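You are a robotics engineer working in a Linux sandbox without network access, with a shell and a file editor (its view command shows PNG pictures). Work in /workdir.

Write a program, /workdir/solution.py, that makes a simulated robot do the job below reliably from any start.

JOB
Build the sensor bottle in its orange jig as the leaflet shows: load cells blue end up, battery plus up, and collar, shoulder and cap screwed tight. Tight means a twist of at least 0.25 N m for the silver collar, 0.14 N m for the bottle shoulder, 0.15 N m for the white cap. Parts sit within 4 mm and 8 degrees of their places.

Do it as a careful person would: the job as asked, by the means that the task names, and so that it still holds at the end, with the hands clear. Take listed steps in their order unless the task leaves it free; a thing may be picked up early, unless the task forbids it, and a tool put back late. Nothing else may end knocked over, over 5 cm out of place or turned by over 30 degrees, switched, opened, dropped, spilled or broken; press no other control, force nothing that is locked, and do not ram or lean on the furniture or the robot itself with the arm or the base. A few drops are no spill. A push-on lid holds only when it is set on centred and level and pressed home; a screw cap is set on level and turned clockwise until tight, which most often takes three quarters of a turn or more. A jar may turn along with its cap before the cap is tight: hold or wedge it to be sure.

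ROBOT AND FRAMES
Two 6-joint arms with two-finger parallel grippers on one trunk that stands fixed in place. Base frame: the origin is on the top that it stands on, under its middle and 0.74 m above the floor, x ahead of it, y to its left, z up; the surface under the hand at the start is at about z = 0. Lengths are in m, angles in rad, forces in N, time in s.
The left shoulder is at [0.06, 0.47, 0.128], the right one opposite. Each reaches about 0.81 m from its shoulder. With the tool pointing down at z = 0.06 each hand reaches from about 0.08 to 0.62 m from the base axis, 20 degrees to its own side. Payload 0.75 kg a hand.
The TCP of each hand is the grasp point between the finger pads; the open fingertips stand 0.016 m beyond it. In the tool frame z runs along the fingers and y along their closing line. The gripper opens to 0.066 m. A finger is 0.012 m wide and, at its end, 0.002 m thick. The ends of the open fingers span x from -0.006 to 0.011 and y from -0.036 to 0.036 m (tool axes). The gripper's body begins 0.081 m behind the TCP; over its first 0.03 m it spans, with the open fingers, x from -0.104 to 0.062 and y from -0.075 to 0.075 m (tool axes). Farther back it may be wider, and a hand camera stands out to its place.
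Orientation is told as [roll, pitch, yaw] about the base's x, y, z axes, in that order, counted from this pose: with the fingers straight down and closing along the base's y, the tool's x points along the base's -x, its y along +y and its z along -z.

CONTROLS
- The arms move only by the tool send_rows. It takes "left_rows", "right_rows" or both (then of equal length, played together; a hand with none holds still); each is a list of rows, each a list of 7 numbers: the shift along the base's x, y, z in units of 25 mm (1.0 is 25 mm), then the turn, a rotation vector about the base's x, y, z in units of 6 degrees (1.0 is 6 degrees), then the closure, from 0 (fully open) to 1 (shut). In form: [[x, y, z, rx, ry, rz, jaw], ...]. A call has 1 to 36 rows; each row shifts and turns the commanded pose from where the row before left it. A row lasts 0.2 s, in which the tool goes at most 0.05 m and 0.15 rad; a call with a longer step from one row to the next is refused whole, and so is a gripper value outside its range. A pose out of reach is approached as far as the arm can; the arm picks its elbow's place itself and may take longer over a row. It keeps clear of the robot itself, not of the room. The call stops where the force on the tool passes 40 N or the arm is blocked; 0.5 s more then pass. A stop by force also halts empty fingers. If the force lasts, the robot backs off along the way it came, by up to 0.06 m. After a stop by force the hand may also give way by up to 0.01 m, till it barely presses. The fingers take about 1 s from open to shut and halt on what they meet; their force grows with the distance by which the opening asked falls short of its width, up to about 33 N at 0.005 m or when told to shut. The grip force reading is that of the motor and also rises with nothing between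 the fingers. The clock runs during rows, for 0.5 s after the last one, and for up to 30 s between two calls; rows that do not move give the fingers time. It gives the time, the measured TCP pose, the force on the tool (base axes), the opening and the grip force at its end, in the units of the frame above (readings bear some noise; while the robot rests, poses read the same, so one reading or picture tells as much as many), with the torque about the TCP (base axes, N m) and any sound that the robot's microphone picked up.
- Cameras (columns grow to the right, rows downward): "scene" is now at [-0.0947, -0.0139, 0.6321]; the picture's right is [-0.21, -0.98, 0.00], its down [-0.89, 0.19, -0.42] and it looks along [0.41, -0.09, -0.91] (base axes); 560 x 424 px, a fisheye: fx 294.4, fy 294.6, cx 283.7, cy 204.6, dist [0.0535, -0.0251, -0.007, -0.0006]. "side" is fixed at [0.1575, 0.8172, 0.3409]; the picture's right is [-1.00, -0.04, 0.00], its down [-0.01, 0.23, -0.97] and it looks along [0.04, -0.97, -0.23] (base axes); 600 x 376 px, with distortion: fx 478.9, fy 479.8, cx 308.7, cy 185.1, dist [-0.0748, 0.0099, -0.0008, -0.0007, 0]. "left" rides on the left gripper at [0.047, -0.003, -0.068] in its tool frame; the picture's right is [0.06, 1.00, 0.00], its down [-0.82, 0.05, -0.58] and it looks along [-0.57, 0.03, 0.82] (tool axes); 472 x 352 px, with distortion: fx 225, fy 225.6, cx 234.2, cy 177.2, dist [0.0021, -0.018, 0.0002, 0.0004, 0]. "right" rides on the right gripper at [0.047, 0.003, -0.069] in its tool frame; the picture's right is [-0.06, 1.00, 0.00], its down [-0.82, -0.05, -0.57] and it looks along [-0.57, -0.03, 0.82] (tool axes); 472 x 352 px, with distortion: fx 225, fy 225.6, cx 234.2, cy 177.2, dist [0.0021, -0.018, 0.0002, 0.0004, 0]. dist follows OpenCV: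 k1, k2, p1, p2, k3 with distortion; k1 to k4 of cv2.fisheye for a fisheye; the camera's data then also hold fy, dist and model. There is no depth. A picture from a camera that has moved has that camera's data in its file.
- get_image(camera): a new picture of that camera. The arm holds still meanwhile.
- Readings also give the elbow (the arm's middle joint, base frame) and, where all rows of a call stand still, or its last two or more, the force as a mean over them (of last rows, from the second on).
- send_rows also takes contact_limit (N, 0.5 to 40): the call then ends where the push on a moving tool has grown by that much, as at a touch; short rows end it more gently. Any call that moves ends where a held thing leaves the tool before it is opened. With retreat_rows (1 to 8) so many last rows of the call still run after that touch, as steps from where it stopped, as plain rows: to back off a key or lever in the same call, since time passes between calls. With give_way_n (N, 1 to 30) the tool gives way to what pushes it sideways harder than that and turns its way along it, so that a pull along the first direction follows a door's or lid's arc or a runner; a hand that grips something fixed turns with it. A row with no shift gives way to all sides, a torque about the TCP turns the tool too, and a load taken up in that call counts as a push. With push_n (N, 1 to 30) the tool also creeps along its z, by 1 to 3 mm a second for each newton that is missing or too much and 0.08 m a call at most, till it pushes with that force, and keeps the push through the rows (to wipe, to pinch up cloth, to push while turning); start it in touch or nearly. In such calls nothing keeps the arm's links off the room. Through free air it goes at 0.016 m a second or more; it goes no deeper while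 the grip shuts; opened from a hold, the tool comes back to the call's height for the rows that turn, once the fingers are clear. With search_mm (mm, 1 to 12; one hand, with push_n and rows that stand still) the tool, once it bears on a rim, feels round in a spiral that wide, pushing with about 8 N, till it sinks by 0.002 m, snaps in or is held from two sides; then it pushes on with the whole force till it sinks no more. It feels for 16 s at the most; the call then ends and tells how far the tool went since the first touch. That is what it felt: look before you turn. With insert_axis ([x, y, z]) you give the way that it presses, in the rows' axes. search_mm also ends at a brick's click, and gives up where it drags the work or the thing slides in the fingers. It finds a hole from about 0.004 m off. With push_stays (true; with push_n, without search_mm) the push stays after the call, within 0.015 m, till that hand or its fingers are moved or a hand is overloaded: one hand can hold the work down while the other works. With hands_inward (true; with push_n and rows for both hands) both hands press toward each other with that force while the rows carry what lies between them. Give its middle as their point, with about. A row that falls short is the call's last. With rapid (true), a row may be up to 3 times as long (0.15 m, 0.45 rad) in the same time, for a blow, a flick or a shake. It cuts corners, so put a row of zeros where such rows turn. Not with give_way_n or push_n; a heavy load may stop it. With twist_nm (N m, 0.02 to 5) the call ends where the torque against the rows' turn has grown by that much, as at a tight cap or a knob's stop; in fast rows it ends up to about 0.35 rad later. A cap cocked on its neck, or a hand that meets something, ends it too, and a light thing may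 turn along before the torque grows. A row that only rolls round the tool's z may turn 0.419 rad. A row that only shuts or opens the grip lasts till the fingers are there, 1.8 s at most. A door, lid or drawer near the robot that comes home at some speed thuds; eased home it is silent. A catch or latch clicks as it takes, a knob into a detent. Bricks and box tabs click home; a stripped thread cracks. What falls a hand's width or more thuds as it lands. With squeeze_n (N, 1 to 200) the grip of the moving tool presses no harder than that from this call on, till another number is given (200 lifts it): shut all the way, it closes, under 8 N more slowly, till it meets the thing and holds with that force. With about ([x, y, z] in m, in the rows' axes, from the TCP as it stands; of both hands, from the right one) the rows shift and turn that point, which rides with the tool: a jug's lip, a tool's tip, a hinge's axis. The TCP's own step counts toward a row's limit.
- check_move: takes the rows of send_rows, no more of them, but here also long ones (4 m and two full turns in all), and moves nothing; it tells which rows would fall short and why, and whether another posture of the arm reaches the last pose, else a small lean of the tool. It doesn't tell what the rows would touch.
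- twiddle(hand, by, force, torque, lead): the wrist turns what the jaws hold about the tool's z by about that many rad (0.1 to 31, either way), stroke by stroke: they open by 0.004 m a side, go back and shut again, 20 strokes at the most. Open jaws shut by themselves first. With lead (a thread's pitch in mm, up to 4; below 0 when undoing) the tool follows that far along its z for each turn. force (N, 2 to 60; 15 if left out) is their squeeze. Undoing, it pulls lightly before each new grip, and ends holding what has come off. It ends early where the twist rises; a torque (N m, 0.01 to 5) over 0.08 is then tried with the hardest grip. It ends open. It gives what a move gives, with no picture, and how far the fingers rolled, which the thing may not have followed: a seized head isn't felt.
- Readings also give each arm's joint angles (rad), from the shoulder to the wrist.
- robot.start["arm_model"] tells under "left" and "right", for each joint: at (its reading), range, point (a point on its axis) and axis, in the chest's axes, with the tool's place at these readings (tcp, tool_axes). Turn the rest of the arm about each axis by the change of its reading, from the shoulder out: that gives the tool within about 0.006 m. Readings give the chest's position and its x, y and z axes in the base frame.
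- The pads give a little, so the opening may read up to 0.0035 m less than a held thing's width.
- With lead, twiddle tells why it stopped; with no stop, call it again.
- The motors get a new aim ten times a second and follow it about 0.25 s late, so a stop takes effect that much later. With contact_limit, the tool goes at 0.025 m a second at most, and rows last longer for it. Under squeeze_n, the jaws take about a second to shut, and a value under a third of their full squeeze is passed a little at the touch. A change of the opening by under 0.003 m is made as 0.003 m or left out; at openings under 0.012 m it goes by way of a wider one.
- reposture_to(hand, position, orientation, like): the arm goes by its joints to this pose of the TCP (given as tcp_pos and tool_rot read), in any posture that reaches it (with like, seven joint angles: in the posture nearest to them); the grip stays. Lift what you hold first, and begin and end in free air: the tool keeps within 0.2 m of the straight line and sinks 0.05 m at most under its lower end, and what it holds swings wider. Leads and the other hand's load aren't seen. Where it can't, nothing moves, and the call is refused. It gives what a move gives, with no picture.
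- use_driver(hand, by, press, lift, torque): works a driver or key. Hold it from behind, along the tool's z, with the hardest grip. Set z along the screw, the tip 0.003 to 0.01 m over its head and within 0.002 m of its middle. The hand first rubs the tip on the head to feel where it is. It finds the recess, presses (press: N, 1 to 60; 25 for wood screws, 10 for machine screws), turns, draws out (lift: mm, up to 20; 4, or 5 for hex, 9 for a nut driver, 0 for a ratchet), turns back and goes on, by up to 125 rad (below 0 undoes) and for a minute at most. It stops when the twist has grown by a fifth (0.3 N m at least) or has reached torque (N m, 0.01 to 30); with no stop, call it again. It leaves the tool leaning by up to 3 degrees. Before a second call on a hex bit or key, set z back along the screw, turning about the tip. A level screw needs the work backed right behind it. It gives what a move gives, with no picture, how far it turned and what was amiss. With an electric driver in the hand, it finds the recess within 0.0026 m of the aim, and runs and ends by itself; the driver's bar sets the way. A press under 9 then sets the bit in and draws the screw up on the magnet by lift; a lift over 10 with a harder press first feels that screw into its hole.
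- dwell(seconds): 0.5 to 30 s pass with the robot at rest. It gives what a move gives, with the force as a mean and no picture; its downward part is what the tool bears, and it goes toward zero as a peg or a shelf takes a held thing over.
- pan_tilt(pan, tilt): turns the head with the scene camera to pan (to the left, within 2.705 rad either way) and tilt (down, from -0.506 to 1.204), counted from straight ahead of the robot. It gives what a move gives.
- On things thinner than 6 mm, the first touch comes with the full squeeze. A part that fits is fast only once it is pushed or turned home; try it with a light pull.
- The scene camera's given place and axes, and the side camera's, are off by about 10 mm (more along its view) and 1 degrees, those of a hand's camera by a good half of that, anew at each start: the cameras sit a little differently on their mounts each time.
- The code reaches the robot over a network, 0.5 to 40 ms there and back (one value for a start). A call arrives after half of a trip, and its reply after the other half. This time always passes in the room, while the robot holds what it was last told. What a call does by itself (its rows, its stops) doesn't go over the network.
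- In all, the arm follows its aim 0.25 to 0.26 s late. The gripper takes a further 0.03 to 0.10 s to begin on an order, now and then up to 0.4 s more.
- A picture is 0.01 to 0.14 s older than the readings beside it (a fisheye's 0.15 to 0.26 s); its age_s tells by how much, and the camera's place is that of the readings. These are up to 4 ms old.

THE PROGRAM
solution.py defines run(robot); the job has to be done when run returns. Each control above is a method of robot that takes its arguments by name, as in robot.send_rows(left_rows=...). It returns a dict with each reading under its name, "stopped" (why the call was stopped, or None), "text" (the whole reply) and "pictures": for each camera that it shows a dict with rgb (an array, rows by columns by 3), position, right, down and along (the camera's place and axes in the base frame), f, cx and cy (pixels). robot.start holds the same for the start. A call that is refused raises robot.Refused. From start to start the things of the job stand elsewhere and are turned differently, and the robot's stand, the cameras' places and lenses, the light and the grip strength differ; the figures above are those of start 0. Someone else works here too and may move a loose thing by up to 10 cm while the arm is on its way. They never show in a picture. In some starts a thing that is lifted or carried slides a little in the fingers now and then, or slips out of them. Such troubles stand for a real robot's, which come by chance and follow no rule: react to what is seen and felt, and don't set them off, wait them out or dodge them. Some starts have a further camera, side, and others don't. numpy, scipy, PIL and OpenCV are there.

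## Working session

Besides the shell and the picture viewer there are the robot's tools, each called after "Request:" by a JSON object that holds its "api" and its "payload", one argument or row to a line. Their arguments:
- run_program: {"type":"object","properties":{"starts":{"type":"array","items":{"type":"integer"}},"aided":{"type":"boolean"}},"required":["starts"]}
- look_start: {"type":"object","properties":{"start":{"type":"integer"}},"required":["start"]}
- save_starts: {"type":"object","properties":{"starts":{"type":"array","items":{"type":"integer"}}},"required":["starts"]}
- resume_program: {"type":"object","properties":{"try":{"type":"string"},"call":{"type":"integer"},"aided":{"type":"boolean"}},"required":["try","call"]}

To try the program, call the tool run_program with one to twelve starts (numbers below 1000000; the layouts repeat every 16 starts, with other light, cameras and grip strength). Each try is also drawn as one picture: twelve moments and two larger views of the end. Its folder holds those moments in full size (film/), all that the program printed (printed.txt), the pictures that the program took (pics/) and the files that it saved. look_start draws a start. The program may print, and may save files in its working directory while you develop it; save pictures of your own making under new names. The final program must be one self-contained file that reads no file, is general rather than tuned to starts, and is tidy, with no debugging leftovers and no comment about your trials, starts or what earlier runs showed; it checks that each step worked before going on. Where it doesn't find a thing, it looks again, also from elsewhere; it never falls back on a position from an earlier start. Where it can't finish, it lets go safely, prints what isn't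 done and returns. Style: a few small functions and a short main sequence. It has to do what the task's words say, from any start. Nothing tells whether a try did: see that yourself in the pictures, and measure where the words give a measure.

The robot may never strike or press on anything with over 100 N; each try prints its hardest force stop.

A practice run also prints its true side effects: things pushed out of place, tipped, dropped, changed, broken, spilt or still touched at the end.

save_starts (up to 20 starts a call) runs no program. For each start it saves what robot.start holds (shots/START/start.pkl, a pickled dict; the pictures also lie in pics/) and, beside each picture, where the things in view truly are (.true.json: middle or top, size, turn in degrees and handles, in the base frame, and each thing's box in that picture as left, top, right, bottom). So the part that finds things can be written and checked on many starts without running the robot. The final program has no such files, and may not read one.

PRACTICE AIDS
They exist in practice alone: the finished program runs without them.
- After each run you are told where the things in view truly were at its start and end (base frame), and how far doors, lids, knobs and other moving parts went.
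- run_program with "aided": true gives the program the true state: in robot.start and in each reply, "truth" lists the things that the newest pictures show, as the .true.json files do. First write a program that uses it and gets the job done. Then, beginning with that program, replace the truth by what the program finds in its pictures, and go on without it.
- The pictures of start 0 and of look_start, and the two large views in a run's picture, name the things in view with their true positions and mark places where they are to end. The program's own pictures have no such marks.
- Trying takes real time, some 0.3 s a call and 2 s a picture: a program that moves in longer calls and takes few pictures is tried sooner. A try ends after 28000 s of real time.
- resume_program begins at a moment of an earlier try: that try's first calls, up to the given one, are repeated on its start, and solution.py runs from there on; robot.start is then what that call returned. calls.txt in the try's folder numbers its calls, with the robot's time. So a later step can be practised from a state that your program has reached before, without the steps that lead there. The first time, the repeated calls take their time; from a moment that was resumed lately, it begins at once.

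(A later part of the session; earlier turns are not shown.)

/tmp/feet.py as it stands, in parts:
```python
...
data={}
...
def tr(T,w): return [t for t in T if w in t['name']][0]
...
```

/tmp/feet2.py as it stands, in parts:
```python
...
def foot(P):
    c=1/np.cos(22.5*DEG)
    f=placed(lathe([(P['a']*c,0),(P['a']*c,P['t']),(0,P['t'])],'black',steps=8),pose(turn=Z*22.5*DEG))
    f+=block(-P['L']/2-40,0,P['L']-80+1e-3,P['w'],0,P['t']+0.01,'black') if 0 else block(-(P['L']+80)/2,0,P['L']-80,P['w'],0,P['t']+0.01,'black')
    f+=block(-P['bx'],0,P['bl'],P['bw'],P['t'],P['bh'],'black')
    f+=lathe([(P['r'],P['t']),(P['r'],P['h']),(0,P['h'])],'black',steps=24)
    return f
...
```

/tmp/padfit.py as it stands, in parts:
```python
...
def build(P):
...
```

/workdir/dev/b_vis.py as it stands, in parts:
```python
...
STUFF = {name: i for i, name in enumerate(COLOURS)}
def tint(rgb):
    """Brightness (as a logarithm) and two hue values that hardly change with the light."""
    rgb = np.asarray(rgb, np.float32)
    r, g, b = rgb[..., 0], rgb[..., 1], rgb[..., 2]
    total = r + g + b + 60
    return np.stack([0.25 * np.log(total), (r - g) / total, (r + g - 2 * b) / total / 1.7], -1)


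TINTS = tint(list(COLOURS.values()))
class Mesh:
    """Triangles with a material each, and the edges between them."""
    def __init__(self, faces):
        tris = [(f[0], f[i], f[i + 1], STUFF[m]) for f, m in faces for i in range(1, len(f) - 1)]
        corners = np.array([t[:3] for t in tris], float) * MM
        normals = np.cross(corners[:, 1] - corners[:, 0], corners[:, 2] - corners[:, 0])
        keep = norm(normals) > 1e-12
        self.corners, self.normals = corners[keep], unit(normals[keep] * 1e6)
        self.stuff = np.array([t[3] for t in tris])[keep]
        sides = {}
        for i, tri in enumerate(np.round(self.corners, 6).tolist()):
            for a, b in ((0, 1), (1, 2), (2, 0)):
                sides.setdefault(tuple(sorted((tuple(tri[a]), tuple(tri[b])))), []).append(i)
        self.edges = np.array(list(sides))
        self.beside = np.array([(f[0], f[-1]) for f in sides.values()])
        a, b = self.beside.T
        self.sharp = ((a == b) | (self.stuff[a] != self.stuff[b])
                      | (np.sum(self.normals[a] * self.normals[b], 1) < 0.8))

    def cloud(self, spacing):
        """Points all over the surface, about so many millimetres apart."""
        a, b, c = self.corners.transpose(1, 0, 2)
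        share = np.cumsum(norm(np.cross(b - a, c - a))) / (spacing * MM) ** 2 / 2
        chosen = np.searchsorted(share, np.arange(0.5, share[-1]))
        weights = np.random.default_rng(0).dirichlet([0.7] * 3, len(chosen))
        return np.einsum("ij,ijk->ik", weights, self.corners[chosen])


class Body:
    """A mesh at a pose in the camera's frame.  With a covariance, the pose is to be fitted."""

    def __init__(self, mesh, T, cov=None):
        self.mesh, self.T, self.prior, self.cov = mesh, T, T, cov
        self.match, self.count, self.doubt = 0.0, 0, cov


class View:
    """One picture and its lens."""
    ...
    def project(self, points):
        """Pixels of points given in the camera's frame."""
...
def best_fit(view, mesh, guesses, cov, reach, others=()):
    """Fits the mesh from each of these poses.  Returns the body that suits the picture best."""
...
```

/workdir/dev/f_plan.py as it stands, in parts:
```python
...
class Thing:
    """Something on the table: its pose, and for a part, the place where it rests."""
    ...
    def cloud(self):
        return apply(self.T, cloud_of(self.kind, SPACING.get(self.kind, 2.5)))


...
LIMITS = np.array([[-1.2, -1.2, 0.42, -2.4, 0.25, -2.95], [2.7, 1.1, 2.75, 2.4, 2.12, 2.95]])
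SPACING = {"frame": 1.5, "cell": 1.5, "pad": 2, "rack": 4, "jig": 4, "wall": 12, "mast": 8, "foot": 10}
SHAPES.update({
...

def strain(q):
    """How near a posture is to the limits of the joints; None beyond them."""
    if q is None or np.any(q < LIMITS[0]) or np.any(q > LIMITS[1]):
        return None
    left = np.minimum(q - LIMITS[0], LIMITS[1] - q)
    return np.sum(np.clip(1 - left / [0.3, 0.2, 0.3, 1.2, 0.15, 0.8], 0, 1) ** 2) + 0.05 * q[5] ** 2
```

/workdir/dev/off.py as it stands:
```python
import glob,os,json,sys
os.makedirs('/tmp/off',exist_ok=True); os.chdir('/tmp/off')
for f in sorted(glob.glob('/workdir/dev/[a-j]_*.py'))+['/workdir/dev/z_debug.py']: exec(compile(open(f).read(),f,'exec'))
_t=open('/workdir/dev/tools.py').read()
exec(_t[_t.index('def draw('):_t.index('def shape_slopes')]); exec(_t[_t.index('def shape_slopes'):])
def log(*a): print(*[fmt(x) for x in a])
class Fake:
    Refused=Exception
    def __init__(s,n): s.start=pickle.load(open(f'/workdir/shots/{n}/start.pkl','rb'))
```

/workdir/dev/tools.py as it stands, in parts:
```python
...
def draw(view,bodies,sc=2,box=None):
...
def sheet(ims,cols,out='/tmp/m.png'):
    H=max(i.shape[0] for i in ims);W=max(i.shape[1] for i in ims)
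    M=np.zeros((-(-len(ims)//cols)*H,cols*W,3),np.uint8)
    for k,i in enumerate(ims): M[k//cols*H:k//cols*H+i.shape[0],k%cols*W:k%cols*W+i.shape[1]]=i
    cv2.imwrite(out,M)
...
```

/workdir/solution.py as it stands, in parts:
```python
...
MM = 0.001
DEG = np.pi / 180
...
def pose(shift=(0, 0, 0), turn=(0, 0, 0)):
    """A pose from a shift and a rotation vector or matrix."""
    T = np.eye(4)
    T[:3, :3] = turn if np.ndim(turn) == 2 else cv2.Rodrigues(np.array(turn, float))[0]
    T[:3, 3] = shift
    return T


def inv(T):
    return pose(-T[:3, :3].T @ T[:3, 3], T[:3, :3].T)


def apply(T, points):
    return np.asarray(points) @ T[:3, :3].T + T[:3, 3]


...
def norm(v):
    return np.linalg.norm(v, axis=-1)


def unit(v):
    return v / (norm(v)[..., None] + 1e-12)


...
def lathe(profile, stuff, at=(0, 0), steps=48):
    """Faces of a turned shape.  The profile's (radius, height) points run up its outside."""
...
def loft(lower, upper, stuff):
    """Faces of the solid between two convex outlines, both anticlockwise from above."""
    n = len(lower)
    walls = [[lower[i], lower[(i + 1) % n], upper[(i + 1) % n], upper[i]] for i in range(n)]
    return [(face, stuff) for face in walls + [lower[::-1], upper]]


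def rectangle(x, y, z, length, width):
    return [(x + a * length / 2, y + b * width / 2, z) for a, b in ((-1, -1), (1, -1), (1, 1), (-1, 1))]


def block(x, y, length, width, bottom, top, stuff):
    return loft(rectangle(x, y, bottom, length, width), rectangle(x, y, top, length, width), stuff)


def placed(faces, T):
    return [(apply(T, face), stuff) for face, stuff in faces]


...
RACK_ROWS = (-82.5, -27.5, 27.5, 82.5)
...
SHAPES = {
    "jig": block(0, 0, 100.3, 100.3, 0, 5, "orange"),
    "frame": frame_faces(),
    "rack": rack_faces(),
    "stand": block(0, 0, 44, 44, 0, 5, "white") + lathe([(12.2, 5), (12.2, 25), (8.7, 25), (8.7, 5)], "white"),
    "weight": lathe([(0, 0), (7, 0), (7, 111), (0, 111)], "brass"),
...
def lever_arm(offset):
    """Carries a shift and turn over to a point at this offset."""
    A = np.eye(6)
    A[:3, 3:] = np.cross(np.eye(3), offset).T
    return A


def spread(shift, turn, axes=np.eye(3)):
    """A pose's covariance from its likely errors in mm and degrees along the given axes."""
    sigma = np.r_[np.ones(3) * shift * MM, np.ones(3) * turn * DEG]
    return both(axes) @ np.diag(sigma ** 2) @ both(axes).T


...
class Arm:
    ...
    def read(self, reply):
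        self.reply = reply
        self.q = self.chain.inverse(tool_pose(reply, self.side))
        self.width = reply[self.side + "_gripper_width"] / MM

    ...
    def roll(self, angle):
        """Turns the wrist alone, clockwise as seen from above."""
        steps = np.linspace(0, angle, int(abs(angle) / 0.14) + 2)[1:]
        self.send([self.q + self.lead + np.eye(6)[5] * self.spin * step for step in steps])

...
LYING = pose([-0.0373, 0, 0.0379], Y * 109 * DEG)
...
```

View /tmp/m.png

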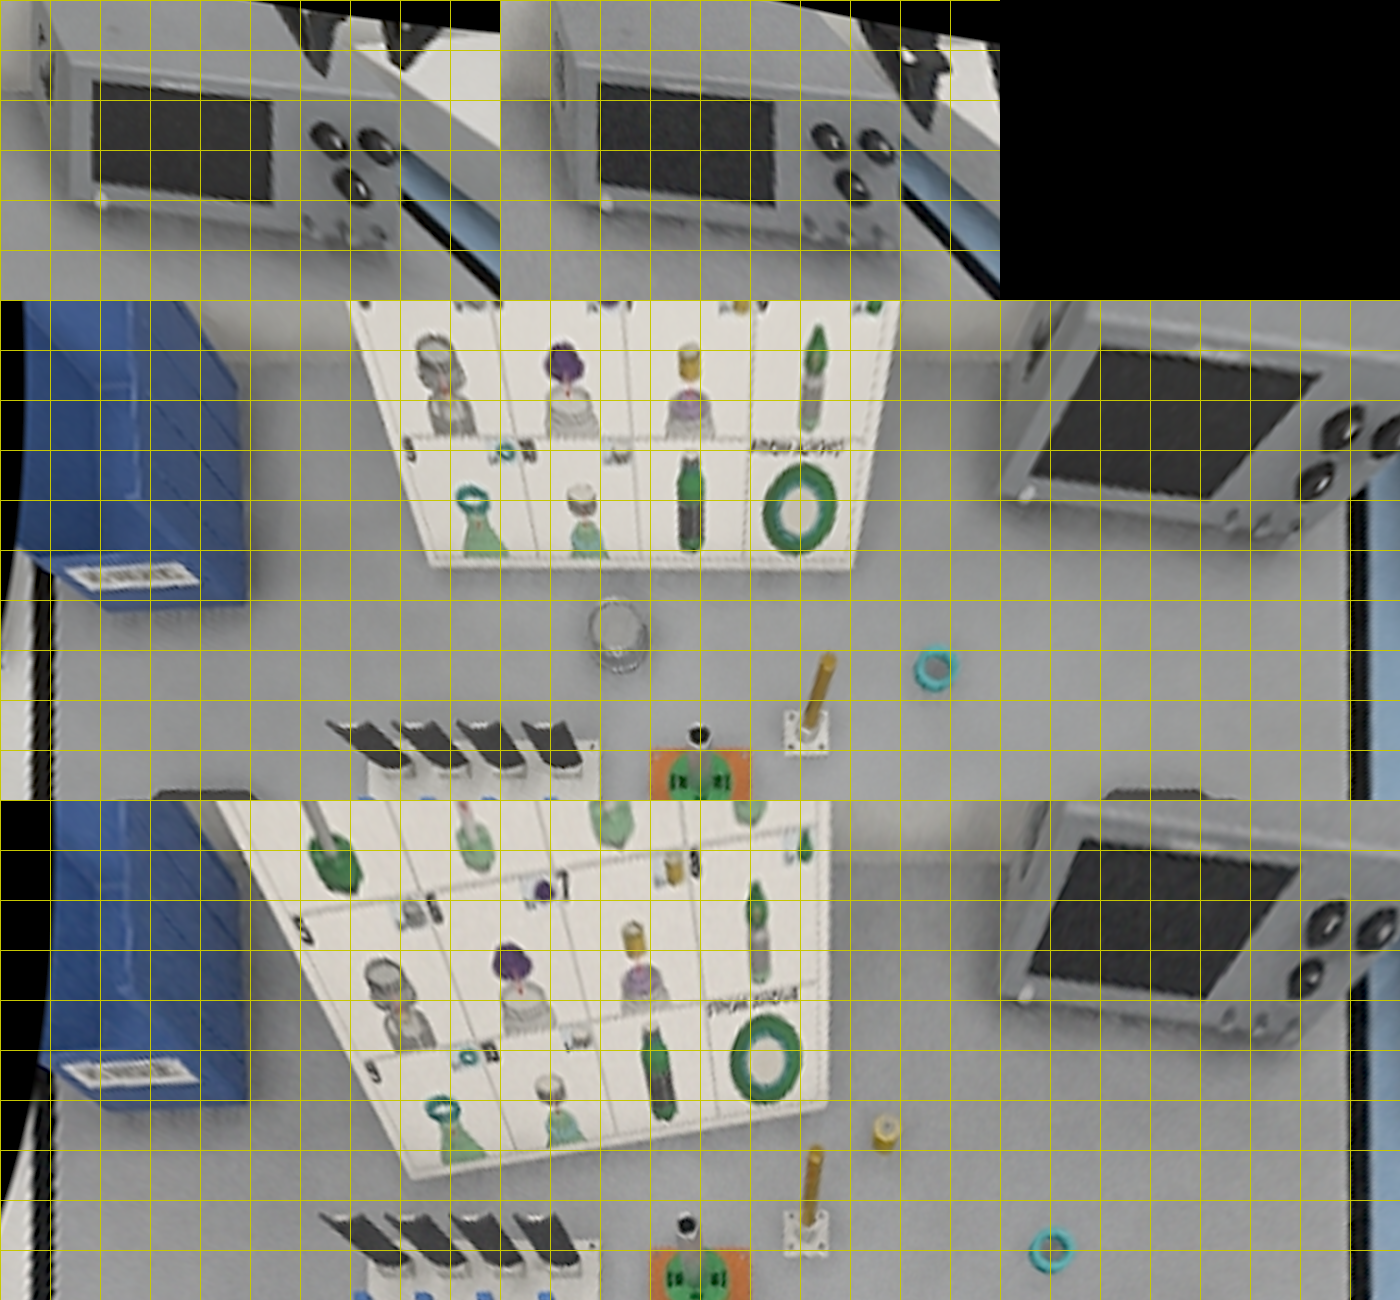

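```bash
cd /workdir/dev; mv i_steps.py j_steps.py; mv h_bench.py i_bench.py
cat > h_find.py <<'E'


# ---------------------------------------------------------------- searching a picture

PITCH = 5 * MM
PLAN = np.mgrid[-0.2:0.76:PITCH, -0.76:0.76:PITCH, 0:1][..., 0].transpose(1, 2, 0)


def likeness(view, stuff):
    """How much each pixel looks like this material.  Bare metal shows only by its edges."""
    light, hue = view.tint[..., 0] - TINTS[STUFF["table"], 0], view.tint[..., 1:]
    grey, wanted = norm(hue) < 0.08, TINTS[STUFF[stuff], 1:]
    if stuff == "white":
        return np.clip(light / 0.04, -1, 4) * grey
    if stuff == "black":
        return np.clip(-2 - light / 0.05, 0, 1) * grey
    if stuff == "metal":
        return np.clip(np.abs(light - cv2.GaussianBlur(light, (0, 0), 2)) / 0.01 - 0.3, 0, 1) * grey
    return np.clip(3 * hue @ wanted / (wanted @ wanted) - 0.7, 0, 1) * np.maximum(unit(hue) @ unit(wanted), 0) ** 12


def uncovered(view, things):
    """Which pixels show none of these things."""
    free = np.ones(view.rgb.shape[:2], np.float32)
    for thing in things:
        points = apply(inv(view.T), thing.cloud)
        pixels = view.project(points[points[:, 2] > 0.3 * norm(points)])
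        if len(pixels):
            cv2.fillConvexPoly(free, cv2.convexHull(pixels.round().astype(np.int32)), 0)
    return cv2.erode(free, np.ones((3, 3)))


def candidates(view, known, faces, stuffs, rests):
    """Scores and poses, best first, at which these materials of a shape stand out from the table.

    The shape may lie anywhere in any of the given rests.  The known things hide what is behind them.
    """
    @cache
    def layer(stuff, level):
        pixels = view.project(apply(inv(view.T), PLAN + Z * level * 2 * PITCH)).astype(np.float32)
        like, seen = (cv2.remap(np.float32(image), pixels, None, cv2.INTER_LINEAR)
                      for image in (likes[stuff] * free, free))
        return np.clip(like - seen * cv2.blur(like, window) / (cv2.blur(seen, window) + 1e-3), -1, 1)

    free, likes = uncovered(view, known), {stuff: likeness(view, stuff) for stuff in stuffs}
    marks = [(stuff, point) for stuff in stuffs
             for point in Mesh([face for face in faces if face[1] == stuff]).samples(300 // len(stuffs))]
    window = (int(np.ptp([point for _, point in marks], axis=0).max() / PITCH) + 14,) * 2
    scores = np.zeros((len(rests), *PLAN.shape[:2]), np.float32)
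    for (score, rest), (stuff, point) in product(zip(scores, rests), marks):
        x, y, level = np.round(apply(rest, point) / PITCH / [1, 1, 2]).astype(int)
        score += np.roll(layer(stuff, level), (-x, -y), (0, 1)) / len(marks)
    best = scores.max(0)
    peaks = np.argwhere(best == cv2.dilate(best, np.ones((7, 7))))
    return [(best[x, y], pose(PLAN[x, y]) @ rests[scores[:, x, y].argmax()])
            for x, y in peaks[np.argsort(-best[tuple(peaks.T)])[:3]]]


def turns(first, last, step, rest=pose()):
    return [pose(turn=Z * yaw * DEG) @ rest for yaw in range(first, last, step)]


SOCKETS = {
    "weight": [pose(Z * 6 * MM)],
    "cell": [pose(np.array([-30, y, 6]) * MM) for y in RACK_ROWS],
    "pad": [pose(np.array([30, y, 6]) * MM, Z * np.pi) for y in RACK_ROWS],
}
LOOKS = {
    "leaflet": (["white"], turns(-40, 41, 4)),
    "scope": (["black"], turns(-40, 41, 10)),
    "bin": (["blue"], turns(0, 1, 1)),
    "jig": (["orange", "green"], turns(-45, 45, 9)),
    "rack": (["blue", "black", "white"], turns(0, 360, 6)),
    "stand": (["brass", "white"], turns(-45, 45, 15)),
    "shoulder": (["green"], [pose()] + turns(0, 360, 20, LYING)),
    "board": (["purple"], [pose()]),
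    "battery": (["yellow"], [pose()]),
    "ring": (["teal"], [pose()]),
    "cap": (["white"], [pose()]),
    "collar": (["metal"], [pose()]),
}
CONTENTS = {"jig": [], "rack": ["cell", "pad"], "stand": ["weight"]}


def whole(kind):
    """The faces of a thing and of what it holds at the start."""
    faces = SHAPES[kind] + SHAPES["frame"] * (kind == "jig")
    return faces + [face for part in CONTENTS.get(kind, []) for T in SOCKETS[part]
                    for face in placed(SHAPES[part], pose(T[:3, 3] / MM, T[:3, :3]))]


def search(view, known, kind):
    """The pose at which the picture shows this kind of thing on the table, or None."""
    faces, to_camera, found = whole(kind), inv(view.T), []
    others = [Body(thing.mesh, to_camera @ thing.T) for thing in known]
    ranked = candidates(view, known, faces, *LOOKS[kind])
    for score, T in ranked:
        if score > 0.7 * ranked[0][0]:
            yaws = turns(-12, 13, 12) if T[2, 2] < 0.5 else [pose()]
            guesses = [to_camera @ pose(T[:3, 3]) @ yaw @ pose(turn=T[:3, :3]) for yaw in yaws]
            body = best_fit(view, Mesh(faces), guesses, spread([8, 8, 0.1], [0.1, 0.1, 6], to_camera[:3, :3]), 6, others)
            found.append((score * (0.3 + body.match), score, body.match, view.T @ body.T, body))
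    return sorted(found, key=lambda entry: -entry[0]), [s for s, _ in ranked]


def overview(robot, feet, pan):
    """A picture from the head.  The arms' feet in it tell where the camera truly is."""
    robot.pan_tilt(pan=pan, tilt=1.2)
    view = View(robot.get_image(camera="scene")["pictures"]["scene"])
    mesh = Mesh([face for foot in feet for face in placed(SHAPES["foot"], pose(foot.T[:3, 3] / MM))])
    A = lever_arm(inv(view.T)[:3, 3])
    body = best_fit(view, mesh, [inv(view.T)], A @ spread(8, 0.8) @ A.T, 15)
    if body.match > 0.5:
        view.T = inv(body.T)
    return view
E
python - <<'E'
s=open('b_vis.py').read()
old=s[s.index('    def cloud(self, spacing):'):s.index('class Body:')]
new='''    def cloud(self, spacing):
        """Points all over the surface, about so many millimetres apart."""
        return self.samples(int(self.areas.sum() / (spacing * MM) ** 2) + 1)

    def samples(self, count):
        share = np.cumsum(self.areas) / self.areas.sum()
        chosen = np.searchsorted(share, (np.arange(count) + 0.5) / count)
        weights = np.random.default_rng(0).dirichlet([0.7] * 3, count)
        return np.einsum("ij,ijk->ik", weights, self.corners[chosen])


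'''
s=s.replace(old,new).replace("        self.stuff = np.array([t[3] for t in tris])[keep]\n","        self.stuff, self.areas = np.array([t[3] for t in tris])[keep], norm(normals[keep]) / 2\n")
open('b_vis.py','w').write(s)
s=open('f_plan.py').read()
old=s[s.index('SPACING = {'):s.index('def strain')]
new='''SPACING = {"frame": 1.5, "cell": 1.5, "pad": 2, "rack": 4, "jig": 4, "leaflet": 6, "scope": 10, "bin": 12,
           "mast": 8, "foot": 8}
SHAPES.update({
    "leaflet": [([(0, -210, 0), (135, -210, 265), (135, 210, 265), (0, 210, 0)], "white")],
    "scope": block(60, -35, 150, 310, 0, 165, "metal") + block(-15, 0, 1, 185, 42, 145, "black"),
    "bin": block(0, 0, 240, 160, 0, 125, "blue"),
    "mast": lathe([(58, 0), (58, 12), (0, 12)], "black")
    + loft(rectangle(0, 0, 0, 75, 70), rectangle(-190, 0, 600, 60, 55), "black"),
    "foot": placed(lathe([(112, 0), (112, 2.4), (0, 2.4)], "black", steps=8), pose(turn=Z * 22.5 * DEG))
    + block(-138.5, 0, 117, 115, 0, 2.41, "black") + block(-132, 0, 113, 81, 2.4, 50, "black")
    + lathe([(62, 2.4), (62, 78.5), (0, 78.5)], "black", steps=24),
})


'''
s=s.replace(old,new)
open('f_plan.py','w').write(s)
E
sed -i 's/\[a-j\]_/[a-k]_/' off.py
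cat > build.sh <<'E'
#!/bin/bash
# build.sh [extra files]
cd /workdir/dev; cat [a-j]_*.py "$@" > /workdir/solution.py
python -m py_compile /workdir/solution.py
E
cat > /tmp/sv.py <<'E'
__name__='x'; exec(open('/tmp/feet.py').read())
class R:
    def __init__(s,p): s.p=p
    def pan_tilt(s,**k): pass
    def get_image(s,camera): return {'pictures':{'scene':s.p}}
ims=[]
for n in data:
    st,pic,T=data[n]; t0=time.time()
    feet=[Thing('foot',pose([.06,.47*s,0])) for s in (1,-1)]
    known=feet+[Thing('mast',pose())]
    v=overview(R(pic),feet,0); bodies=[]
    j=np.array(tr(T,'weight')['centre'][:2])-[.065,-.105]
    print('==',n)
    for kind in LOOKS:
        found,sc=search(v,known,kind); _,s,m,P,b=found[0]; bodies.append(b)
        known.append(Thing(kind,P))
        if kind=='jig': known.append(Thing('frame',P))
        for part in CONTENTS.get(kind,[]): known+=[Thing(part,P@S) for S in SOCKETS[part]]
        ref={'jig':j,'rack':j+[0,.215],'stand':j+[.065,-.105]}.get(kind, j if kind in('leaflet','scope','bin') else None)
        c=P[:2,3] if kind!='shoulder' else apply(P,[0,0,.0395])[:2]
        if ref is None: ref=tr(T,kind)['centre'][:2]
        print('  %-9s score %.2f match %.2f/%d'%(kind,s,m,b.count),np.round(np.array(sc)*100),'err',(c-ref)/MM,'yaw %.1f'%(np.arctan2(P[1,1],P[0,1])/DEG-90),tr(T,kind)['yaw'] if kind=='shoulder' else '')
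    print('  t %.1f'%(time.time()-t0)); ims.append(draw(v,bodies,1))
sheet(ims,3)
E
python /tmp/sv.py
```

```text
== 17
  leaflet   score 0.65 match 0.94/181 [65. 59. 58.] err [196.2 -16. ] yaw -3.5 
  scope     score 0.62 match 0.26/59 [62. 49. 48.] err [-178.7 -610.9] yaw 0.0 
  bin       score 0.26 match 0.63/44 [26. 10. 10.] err [309.5 538.3] yaw 3.4 
  jig       score 0.34 match 0.68/117 [34. 34. 13.] err [-1.8  0.1] yaw 0.1 
  rack      score 0.39 match 0.74/374 [39. 30. 29.] err [-1.   0.1] yaw 0.5 
  stand     score 0.50 match 0.41/16 [50. 50. 50.] err [-176.8  793.9] yaw -1.0 
  shoulder  score 0.56 match 0.57/27 [56.  1.  0.] err [16.9  6.3] yaw -26.1 -138.0
  board     score 0.66 match 1.00/43 [66.  0.  0.] err [-2.5 -0.1] yaw -0.2 
  battery   score 0.41 match 0.62/17 [41. 32. 31.] err [-0.6 -0.2] yaw 0.0 
  ring      score 0.62 match 0.98/46 [62. 11.  4.] err [-1.   0.2] yaw 0.1 
  cap       score 1.00 match 0.52/12 [100.  97.  95.] err [-165.7 -134.3] yaw 0.1 
  collar    score 0.39 match 0.79/97 [47. 39. 38.] err [-0.3  1.3] yaw 0.0 
  t 4.1
== 18
  leaflet   score 0.65 match 0.93/182 [65. 57. 53.] err [163.6 131.6] yaw -8.6 
  scope     score 0.58 match 0.20/54 [58. 57. 57.] err [-173.9 -725.5] yaw 0.6 
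  bin       score 0.14 match 0.78/41 [14. 12. 10.] err [310.8 538.9] yaw 3.3 
  jig       score 0.34 match 0.72/119 [34. 33. 10.] err [-1.3 -0.5] yaw 0.1 
  rack      score 0.38 match 0.69/353 [38. 28. 26.] err [-1.1 -0.2] yaw 0.5 
  stand     score 0.53 match 0.92/55 [53. 44. 40.] err [0.6 0.2] yaw 0.9 
  shoulder  score 0.54 match 0.81/44 [54.  7.  5.] err [1.7 1.2] yaw 12.8 -63.0
  board     score 0.69 match 1.00/42 [69.  0.  0.] err [-0.5  0.1] yaw -0.0 
  battery   score 0.43 match 0.80/20 [43. 20. 18.] err [0.5 0.6] yaw 0.0 
  ring      score 0.61 match 0.94/39 [61.  3.  3.] err [-1.   0.8] yaw -0.2 
  cap       score 0.82 match 0.52/12 [82. 72. 72.] err [-322.7  160.8] yaw 0.0 
  collar    score 0.36 match 0.43/34 [42. 36. 33.] err [ 443.3 -313.5] yaw 0.1 
  t 3.5
== 19
  leaflet   score 0.60 match 0.91/140 [60. 53. 53.] err [198.1 -28.1] yaw -2.0 
  scope     score 0.66 match 0.25/69 [66. 49. 48.] err [-223.  -566.7] yaw -1.4 
  bin       score 0.21 match 0.46/50 [21. 20. 14.] err [306.6 526.4] yaw 10.4 
  jig       score 0.33 match 0.74/116 [35. 33. 11.] err [-2.4  0.7] yaw 0.4 
  rack      score 0.40 match 0.78/381 [40. 29. 28.] err [-1.4 -0.6] yaw 0.3 
  stand     score 0.47 match 0.24/11 [48. 47. 44.] err [ 23.4 793.9] yaw 0.9 
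  shoulder  score 0.55 match 0.61/29 [55.  0.  0.] err [19.7  3.9] yaw -36.3 -138.0
  board     score 0.72 match 0.96/41 [72.  0.  0.] err [-1.1  0.9] yaw 0.3 
  battery   score 0.37 match 0.73/18 [37. 31. 28.] err [-1.3  0.5] yaw -0.0 
  ring      score 0.51 match 0.93/37 [51.  1.  1.] err [-2.1  4. ] yaw 0.0 
  cap       score 0.85 match 0.36/4 [86. 85. 84.] err [-134.5  905.5] yaw -0.0 
  collar    score 0.43 match 0.29/28 [43. 41. 39.] err [ -51.6 -176.2] yaw -0.2 
  t 3.6
== 22
  leaflet   score 0.68 match 0.88/195 [68. 58. 57.] err [167.2 132.8] yaw -0.7 
  scope     score 0.71 match 0.30/74 [71. 53. 47.] err [-173.6 -582.5] yaw 0.8 
  bin       score 0.20 match 0.63/50 [20. 12. 12.] err [310.6 539.9] yaw 4.0 
  jig       score 0.32 match 0.68/114 [32. 30. 12.] err [-1.3  0.7] yaw 0.2 
  rack      score 0.38 match 0.75/381 [38. 29. 25.] err [-0.8  0. ] yaw 0.4 
  stand     score 0.50 match 0.92/69 [50. 46. 42.] err [0.6 0.1] yaw 0.1 
  shoulder  score 0.40 match 0.59/26 [40.  0.  0.] err [25.7 -3.2] yaw 13.2 109.0
  board     score 0.68 match 1.00/38 [68.  4.  0.] err [-0.8  2.8] yaw -0.1 
  battery   score 0.43 match 0.75/19 [43. 16. 15.] err [0.8 0.8] yaw -0.0 
  ring      score 0.57 match 0.97/38 [57.  1.  1.] err [-1.1  0.5] yaw 0.1 
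  cap       score 0.80 match 0.45/5 [83. 81. 80.] err [-195.4  706.2] yaw 0.0 
  collar    score 0.39 match 0.70/81 [39. 39. 38.] err [-0.6  3. ] yaw 0.0 
  t 3.4
== 23
  leaflet   score 0.68 match 0.95/178 [68. 57. 57.] err [227.1  -5.3] yaw -0.1 
  scope     score 0.52 match 0.37/100 [57. 57. 52.] err [ 289.2 -385.2] yaw -7.1 
  bin       score 0.27 match 0.58/40 [27. 10. 10.] err [310.3 538.1] yaw 3.0 
  jig       score 0.35 match 0.69/118 [35. 32. 13.] err [-1.6  0.2] yaw 0.0 
  rack      score 0.40 match 0.72/381 [40. 31. 26.] err [-1.3 -0.5] yaw 0.6 
  stand     score 0.50 match 0.37/13 [50. 50. 50.] err [-177.7  793.9] yaw 0.3 
  shoulder  score 0.48 match 0.84/46 [48.  0.  0.] err [-3.8 -1.2] yaw 43.2 44.0
  board     score 0.69 match 1.00/39 [69.  0.  0.] err [-1.1  1.6] yaw -0.0 
  battery   score 0.49 match 0.68/17 [49. 31. 18.] err [-2.1  0.5] yaw -0.1 
  ring      score 0.65 match 0.97/43 [65.  3.  3.] err [-0.8  0.4] yaw -0.2 
  cap       score 0.97 match 0.67/7 [97. 95. 95.] err [-374.8  938.9] yaw -0.0 
  collar    score 0.45 match 0.81/95 [46. 45. 39.] err [-0.1  1.7] yaw -0.1 
  t 3.3
== 26
  leaflet   score 0.64 match 0.98/162 [64. 55. 55.] err [220.2 -42.6] yaw -1.6 
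  scope     score 0.62 match 0.28/64 [63. 62. 55.] err [-227.7 -629.7] yaw 0.8 
  bin       score 0.23 match 0.72/46 [23. 10. 10.] err [309.7 538.6] yaw 4.1 
  jig       score 0.35 match 0.74/133 [35. 33. 11.] err [-1.6 -0.4] yaw -0.2 
  rack      score 0.38 match 0.76/369 [38. 29. 27.] err [-1.2 -0.4] yaw 0.6 
  stand     score 0.50 match 0.53/14 [50. 50. 50.] err [-235.9  793.3] yaw 0.1 
  shoulder  score 0.46 match 0.71/24 [47. 46.  4.] err [-34.9  -7.5] yaw -138.3 10.0
  board     score 0.69 match 1.00/43 [69.  0.  0.] err [-1.8  0.6] yaw 0.1 
  battery   score 0.39 match 0.81/17 [39. 34. 31.] err [0.9 0.7] yaw -0.1 
  ring      score 0.65 match 1.00/42 [65.  3.  3.] err [-0.7  0.3] yaw -0.0 
  cap       score 0.91 match 0.50/10 [97. 93. 91.] err [-276.3  122.6] yaw 0.1 
  collar    score 0.38 match 0.46/24 [44. 38. 35.] err [-129.3  694.2] yaw 0.0 
  t 3.3
== 30
  leaflet   score 0.70 match 0.86/196 [70. 63. 60.] err [235.3  59.7] yaw -0.4 
  scope     score 0.58 match 0.34/111 [63. 58. 47.] err [ 289.1 -385.1] yaw -7.2 
  bin       score 0.28 match 0.65/48 [28. 16. 10.] err [310.5 538.1] yaw 3.1 
  jig       score 0.34 match 0.68/127 [34. 34.  3.] err [-1.3  0. ] yaw -0.0 
  rack      score 0.36 match 0.67/382 [36. 29. 25.] err [-0.6 -0.4] yaw 0.2 
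  stand     score 0.50 match 1.00/10 [50. 50. 44.] err [-167.2  793.8] yaw 0.3 
  shoulder  score 0.67 match 0.68/36 [67.  1.  0.] err [-17.2   1.1] yaw -0.3 -41.0
  board     score 0.71 match 0.96/53 [71.  0.  0.] err [-0.9  2. ] yaw -0.2 
  battery   score 0.34 match 0.27/7 [34. 18.  1.] err [279.8  -9.9] yaw 0.1 
  ring      score 0.64 match 0.94/40 [64.  3.  3.] err [-1.1  1. ] yaw 0.2 
  cap       score 0.66 match 0.64/22 [92. 76. 66.] err [0.  3.5] yaw -0.0 
  collar    score 0.42 match 0.88/92 [51. 42. 32.] err [-3. -1.] yaw 0.4 
  t 3.7
== 31
  leaflet   score 0.68 match 0.83/190 [68. 57. 57.] err [158.5  82.4] yaw 10.0 
  scope     score 0.56 match 0.41/123 [58. 58. 56.] err [ 289.7 -385.8] yaw -7.5 
  bin       score 0.19 match 0.72/49 [19. 13. 11.] err [310.6 537.9] yaw 3.2 
  jig       score 0.34 match 0.71/139 [34. 31. 10.] err [-1.5 -0.3] yaw 0.1 
  rack      score 0.38 match 0.73/385 [38. 29. 25.] err [-1.  -0.6] yaw 0.4 
  stand     score 0.50 match 0.82/12 [50. 50. 50.] err [-126.6  792.9] yaw -14.9 
  shoulder  score 0.64 match 0.64/30 [64.  4.  3.] err [ -3.3 -11.8] yaw -0.1 113.0
  board     score 0.70 match 1.00/51 [70.  0.  0.] err [0.  2.2] yaw -0.1 
  battery   score 0.38 match 0.83/21 [38. 32. 31.] err [-0.5  0.2] yaw 0.0 
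  ring      score 0.61 match 0.97/43 [61.  3.  3.] err [-1.9  1.8] yaw 0.1 
  cap       score 0.88 match 0.43/12 [95. 88. 74.] err [  10.2 -149.6] yaw 0.0 
  collar    score 0.35 match 0.64/78 [47. 36. 35.] err [-1.5  2.1] yaw 0.0 
  t 4.0
```

```bash
cd /workdir; cat > /tmp/sv2.py <<'E'
__name__='x'; exec(open('/tmp/feet.py').read())
ims=[]
for n in (22,30,17):
    v=View(data[n][1])
    for s in ('white','metal','black'):
        L=likeness(v,s); 
        ims.append(cv2.cvtColor(np.clip((L+1)*50 if s=='white' else L*255,0,255).astype(np.uint8),cv2.COLOR_GRAY2BGR))
sheet(ims,3)
E
python /tmp/sv2.py
```

```text
(no output)
```

View /tmp/m.png

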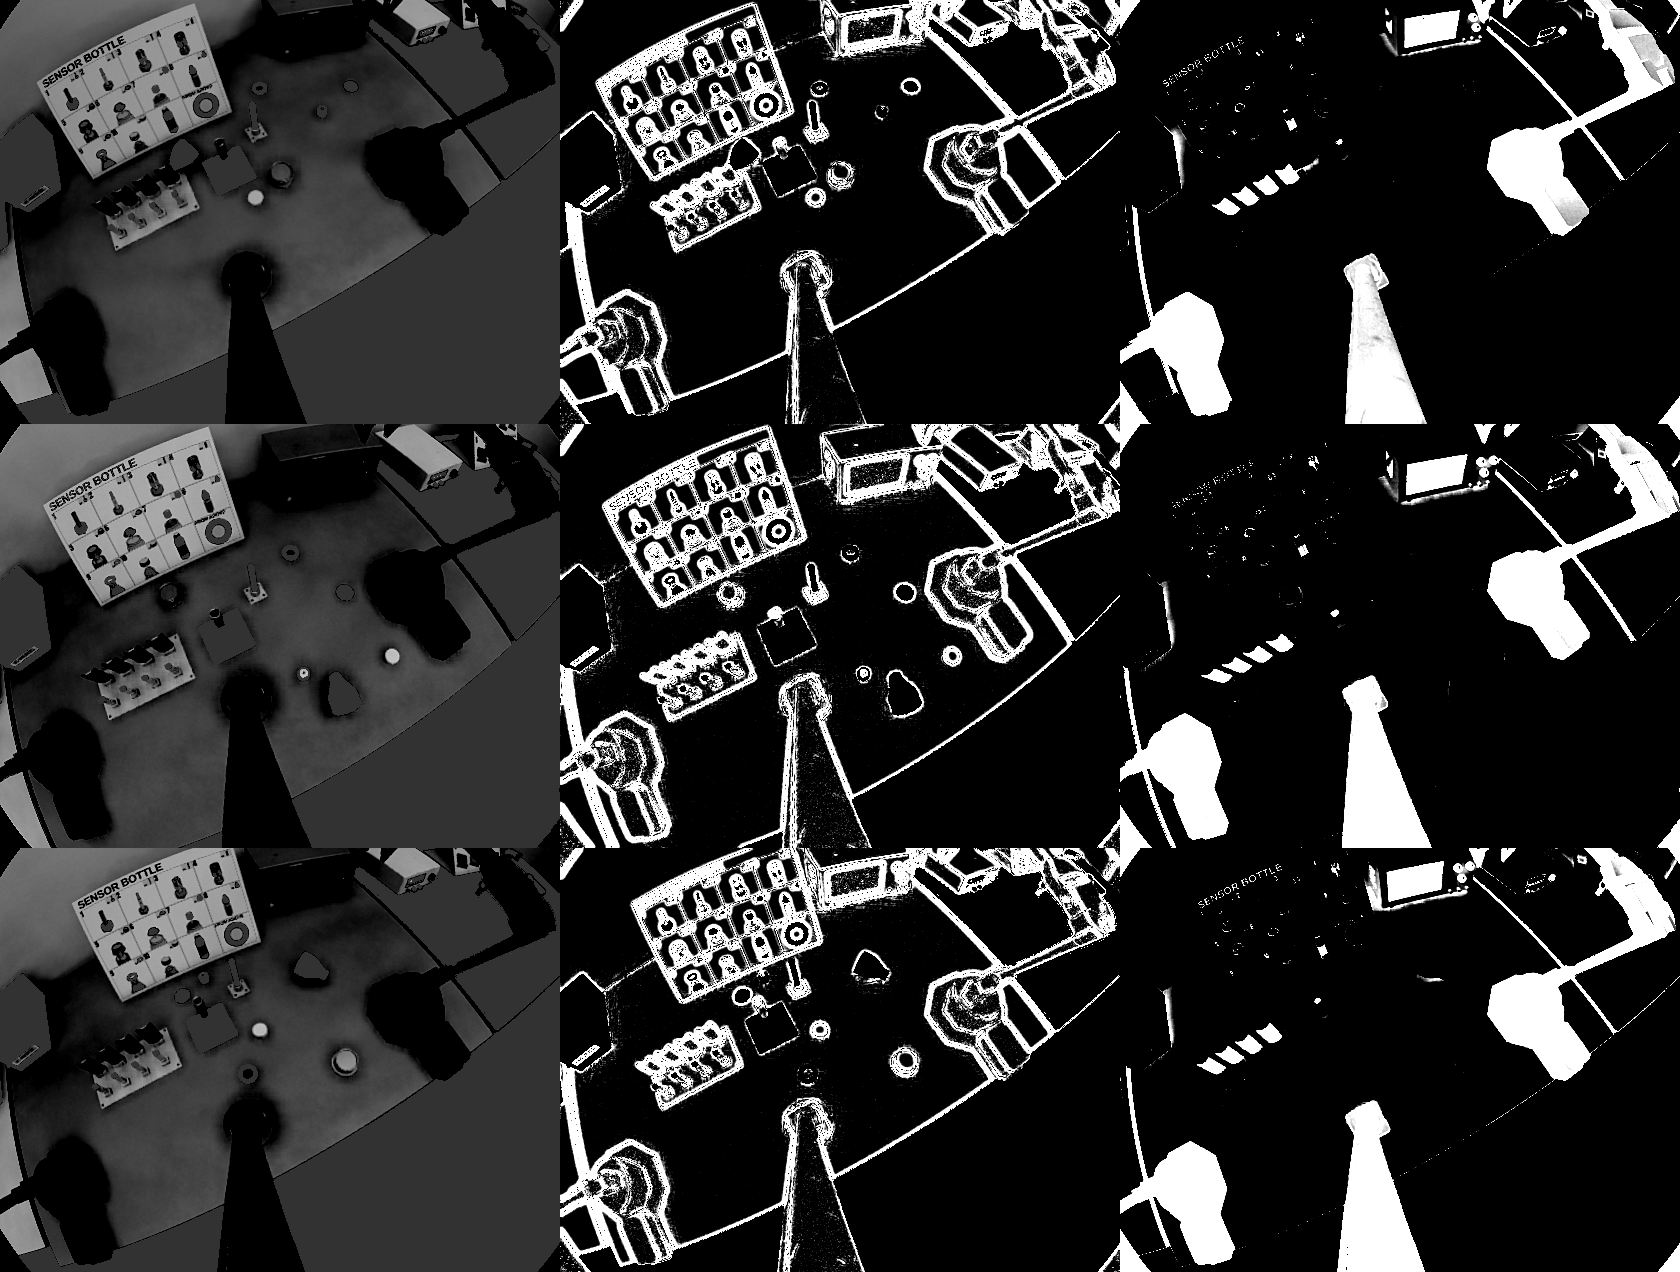

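```bash
cd /workdir/dev; python - <<'E'
s=open('h_find.py').read()
a=s.index('def likeness'); b=s.index('def uncovered')
s=s[:a]+'''def likeness(view, stuff):
    """How much each pixel looks like this material.  Bare metal shows only by its edges."""
    light, hue = view.tint[..., 0] - TINTS[STUFF["table"], 0], view.tint[..., 1:]
    grey, wanted = norm(hue) < 0.08, TINTS[STUFF[stuff], 1:]
    if stuff == "table":
        return np.clip(2 - np.abs(light + 0.02) / 0.04, 0, 1) * grey
    if stuff == "white":
        return np.clip(light / 0.04, 0, 4) * grey
    if stuff == "black":
        return np.clip(-2 - light / 0.05, 0, 1) * grey
    if stuff == "metal":
        edges = np.abs(light - cv2.GaussianBlur(light, (0, 0), 2)) / 0.01
        return np.clip(edges - 0.3, 0, 1) * cv2.erode(np.float32(grey & (light > -0.17)), np.ones((5, 5)))
    return np.clip(3 * hue @ wanted / (wanted @ wanted) - 0.7, 0, 1) * np.maximum(unit(hue) @ unit(wanted), 0) ** 12


'''+s[b:]
a=s.index('def candidates'); b=s.index('def turns')
s=s[:a]+'''def candidates(view, known, faces, stuffs, rests):
    """Scores and poses, best first, at which these materials of a shape stand out from the table.

    The shape may lie anywhere in any of the given rests.  The known things hide what is behind them.
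    """
    @cache
    def layer(stuff, level):
        """The likeness of the points at this level over the table, less that of their surroundings."""
        pixels = np.float32(view.project(apply(inv(view.T), PLAN + Z * level * 2 * PITCH)))
        like, seen = (cv2.remap(image, pixels, None, cv2.INTER_LINEAR) for image in (likes[stuff], free))
        around = cv2.blur(like, window) / (cv2.blur(seen, window) + 1e-3)
        return around if stuff == "table" else np.clip(like - seen * around, -1, 1)

    def score(stuff, rest):
        cells = np.round(apply(rest, marks[stuff]) / PITCH / [1, 1, 2]).astype(int)
        return np.maximum(sum(np.roll(layer(stuff, level), (-x, -y), (0, 1)) for x, y, level in cells), 0) / len(cells)

    free = uncovered(view, known)
    likes = {stuff: np.float32(likeness(view, stuff) * free) for stuff in [*stuffs, "table"]}
    marks = {stuff: Mesh([face for face in faces if face[1] == stuff]).samples(300 // len(stuffs)) for stuff in stuffs}
    window = (int(np.ptp(np.concatenate([*marks.values()]), axis=0).max() / PITCH) + 14,) * 2
    scores = np.array([np.prod([score(stuff, rest) for stuff in stuffs], 0) ** (1 / len(stuffs)) for rest in rests])
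    best = scores.max(0) * np.clip(2 * layer("table", 0) - 0.4, 0, 1)
    peaks = np.argwhere(best == cv2.dilate(best, np.ones((9, 9))))
    return [(best[x, y], pose(PLAN[x, y]) @ rests[scores[:, x, y].argmax()])
            for x, y in peaks[np.argsort(-best[tuple(peaks.T)])[:4]]]


'''+s[b:]
open('h_find.py','w').write(s)
s=open('f_plan.py').read()
a=s.index('    "foot": placed'); b=s.index('})\n\n\ndef strain')
s=s[:a]+'    "foot": FOOT + lathe([(62, 78.5), (62, 170), (0, 170)], "black", steps=24),\n'+s[b:]
s=s.replace('SHAPES.update({','''FOOT = (placed(lathe([(112, 0), (112, 2.4), (0, 2.4)], "black", steps=8), pose(turn=Z * 22.5 * DEG))
        + block(-138.5, 0, 117, 115, 0, 2.41, "black") + block(-132, 0, 113, 81, 2.4, 50, "black")
        + lathe([(62, 2.4), (62, 78.5), (0, 78.5)], "black", steps=24))
SHAPES.update({''')
open('f_plan.py','w').write(s)
s=open('h_find.py').read()
s=s.replace('placed(SHAPES["foot"], pose','placed(FOOT, pose')
open('h_find.py','w').write(s)
E
python /tmp/sv.py | grep -vE "board|ring|leaflet"
```

```text
== 17
  scope     score 0.33 match 0.31/66 [39. 33. 32. 29.] err [ 263.9 -379.6] yaw 7.2 
  bin       score 0.10 match 0.22/24 [10. 10. 10. 10.] err [221.6 532.4] yaw 3.0 
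  jig       score 0.27 match 0.68/117 [27.  0.  0.  0.] err [-1.8  0.1] yaw -0.0 
  rack      score 0.39 match 0.75/370 [39. 29. 27. 20.] err [-1.   0.2] yaw 0.5 
  stand     score 0.41 match 0.94/74 [41. 11.  5.  1.] err [1.  0.3] yaw 0.8 
  shoulder  score 0.54 match 0.57/27 [54.  0.  0.  0.] err [16.9  6.3] yaw -26.1 -138.0
  battery   score 0.41 match 0.62/17 [41.  7.  6.  3.] err [-0.6 -0.2] yaw 0.0 
  cap       score 0.99 match 0.52/12 [99. 70. 30. 25.] err [-165.7 -134.3] yaw 0.1 
  collar    score 0.39 match 0.79/97 [39. 38. 15. 12.] err [-0.3  1.3] yaw 0.0 
  t 3.6
== 18
  scope     score 0.38 match 0.40/85 [43. 38. 37. 33.] err [ -2.7 185.1] yaw -6.8 
  bin       score 0.05 match 0.03/2 [5. 5. 4. 4.] err [151.7 485. ] yaw -1.6 
  jig       score 0.11 match 0.78/69 [11. 11. 10.  1.] err [-1.3 -0. ] yaw 0.0 
  rack      score 0.08 match 0.00/0 [8. 6. 6. 6.] err [-220.   455.1] yaw -12.0 
  stand     score 0.49 match 0.58/39 [49. 12. 12. 12.] err [0.1 0.2] yaw -29.5 
  shoulder  score 0.52 match 0.81/46 [52.  2.  2.  0.] err [1.3 0.9] yaw 12.2 -63.0
  battery   score 0.43 match 0.80/20 [43. 12.  9.  4.] err [0.5 0.6] yaw 0.0 
  cap       score 0.64 match 0.59/16 [64. 62. 61. 57.] err [-2.7  0.9] yaw -0.0 
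  collar    score 0.42 match 0.70/86 [42. 35. 29. 26.] err [-0.3  0.2] yaw 0.3 
  t 3.6
== 19
  scope     score 0.55 match 0.32/66 [55. 53. 37. 37.] err [-224.2 -567.8] yaw -0.8 
  bin       score 0.12 match 0.08/18 [12. 10.  9.  8.] err [138.8 535.1] yaw -2.0 
  jig       score 0.27 match 0.74/116 [27.  0.  0.  0.] err [-2.4  0.7] yaw 0.4 
  rack      score 0.38 match 0.78/381 [38. 30. 27. 19.] err [-1.4 -0.6] yaw 0.3 
  stand     score 0.36 match 0.92/65 [36.  6.  2.  0.] err [-1.4  0.2] yaw 0.5 
  shoulder  score 0.50 match 0.61/29 [50.  0.  0.  0.] err [19.7  3.9] yaw -36.3 -138.0
  battery   score 0.42 match 0.73/18 [42. 10.  5.  3.] err [-1.3  0.5] yaw -0.0 
  cap       score 0.66 match 0.67/19 [66. 22. 21. 17.] err [-2.3  1.6] yaw 0.2 
  collar    score 0.36 match 0.78/73 [36. 27. 20. 16.] err [-5.4  0.2] yaw -0.0 
  t 3.0
== 22
  scope     score 0.40 match 0.33/75 [40. 35. 34. 26.] err [ 284.2 -388.7] yaw 1.1 
  bin       score 0.08 match 0.15/17 [8. 7. 7. 7.] err [140.4 534.6] yaw -0.3 
  jig       score 0.24 match 0.68/114 [24.  3.  2.  2.] err [-1.3  0.7] yaw 0.2 
  rack      score 0.30 match 0.77/379 [30. 23. 19. 18.] err [-0.8  0. ] yaw 0.4 
  stand     score 0.42 match 0.92/69 [42. 11.  9.  4.] err [0.4 0.1] yaw 0.1 
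  shoulder  score 0.22 match 0.68/30 [22.  7.  7.  6.] err [-15.5 -21.7] yaw -144.9 109.0
  battery   score 0.43 match 0.75/19 [43.  7.  3.  3.] err [0.8 0.8] yaw -0.0 
  cap       score 0.76 match 0.62/21 [77. 77. 76. 27.] err [-0.9  0.3] yaw -0.0 
  collar    score 0.41 match 0.70/81 [41. 25. 22. 14.] err [-0.6  3. ] yaw 0.0 
  t 3.1
== 23
  scope     score 0.37 match 0.37/100 [38. 37. 37. 35.] err [ 289.2 -385.2] yaw -7.1 
  bin       score 0.10 match 0.34/31 [10. 10. 10. 10.] err [226.1 532.4] yaw 2.8 
  jig       score 0.28 match 0.69/118 [28.  3.  0.  0.] err [-1.6  0.2] yaw 0.0 
  rack      score 0.38 match 0.72/381 [38. 31. 27. 21.] err [-1.3 -0.5] yaw 0.6 
  stand     score 0.46 match 1.00/69 [46. 10.  5.  5.] err [0.7 0.2] yaw -0.1 
  shoulder  score 0.44 match 0.53/21 [44.  0.  0.  0.] err [-35.2  -9.8] yaw -192.2 44.0
  battery   score 0.15 match 0.60/13 [15.  6.  4.  3.] err [-2.3  0.3] yaw -0.1 
  cap       score 0.68 match 0.94/22 [68. 67. 27. 24.] err [-1.7  1.6] yaw 0.1 
  collar    score 0.45 match 0.81/95 [45. 12. 12. 11.] err [-0.1  1.7] yaw -0.1 
  t 3.2
== 26
  scope     score 0.34 match 0.35/69 [39. 34. 30. 25.] err [ 262.2 -382.5] yaw 9.8 
  bin       score 0.10 match 0.23/23 [10. 10. 10. 10.] err [216.6 530.6] yaw 4.2 
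  jig       score 0.28 match 0.74/133 [28.  4.  0.  0.] err [-1.6 -0.4] yaw -0.2 
  rack      score 0.39 match 0.76/370 [39. 30. 28. 20.] err [-1.2 -0.4] yaw 0.6 
  stand     score 0.42 match 0.92/68 [42.  5.  3.  1.] err [ 0.8 -0.2] yaw 0.4 
  shoulder  score 0.44 match 0.71/24 [44.  1.  0.  0.] err [-34.9  -7.5] yaw -138.3 10.0
  battery   score 0.45 match 0.81/17 [45.  9.  5.  3.] err [0.9 0.7] yaw -0.1 
  cap       score 0.79 match 0.50/10 [79. 62. 25. 24.] err [-276.3  122.6] yaw 0.1 
  collar    score 0.34 match 0.66/81 [34. 32. 12. 11.] err [-0.4 -0.6] yaw 0.0 
  t 3.2
== 30
  scope     score 0.39 match 0.28/29 [42. 41. 39. 34.] err [ 437.9 -690.2] yaw 43.2 
  bin       score 0.09 match 0.32/31 [9. 8. 8. 8.] err [230.5 532.4] yaw 3.6 
  jig       score 0.27 match 0.68/127 [27.  3.  0.  0.] err [-1.3  0. ] yaw -0.1 
  rack      score 0.37 match 0.67/382 [37. 29. 27. 19.] err [-0.6 -0.4] yaw 0.2 
  stand     score 0.47 match 0.65/60 [47. 10.  9.  8.] err [-0.7  0.2] yaw -43.2 
  shoulder  score 0.67 match 0.68/36 [67.  0.  0.  0.] err [-17.2   1.1] yaw -0.3 -41.0
  battery   score 0.18 match 0.55/22 [18.  0.  0.  0.] err [-0.7  1.2] yaw 0.0 
  cap       score 0.68 match 0.64/22 [68. 18. 16. 14.] err [0.  3.5] yaw -0.0 
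  collar    score 0.42 match 0.88/92 [42. 24. 20. 16.] err [-3. -1.] yaw 0.4 
  t 3.3
== 31
  scope     score 0.49 match 0.31/39 [49. 40. 40. 38.] err [ 371.5 -724.2] yaw 42.8 
  bin       score 0.05 match 0.37/27 [7. 6. 5. 5.] err [230. 533.] yaw 3.0 
  jig       score 0.28 match 0.71/139 [28.  0.  0.  0.] err [-1.5 -0.3] yaw 0.1 
  rack      score 0.36 match 0.73/385 [36. 27. 27. 18.] err [-1.  -0.6] yaw 0.4 
  stand     score 0.46 match 0.91/69 [46.  8.  8.  5.] err [ 0. -0.] yaw 0.3 
  shoulder  score 0.64 match 0.64/30 [64.  1.  0.  0.] err [ -3.3 -11.8] yaw -0.1 113.0
  battery   score 0.38 match 0.83/21 [38.  8.  7.  7.] err [-0.5  0.2] yaw 0.0 
  cap       score 0.73 match 0.62/21 [73. 65. 28. 27.] err [-0.9  0.2] yaw -0.1 
  collar    score 0.47 match 0.64/78 [47. 22. 13. 13.] err [-1.5  2.1] yaw 0.0 
  t 3.2
```

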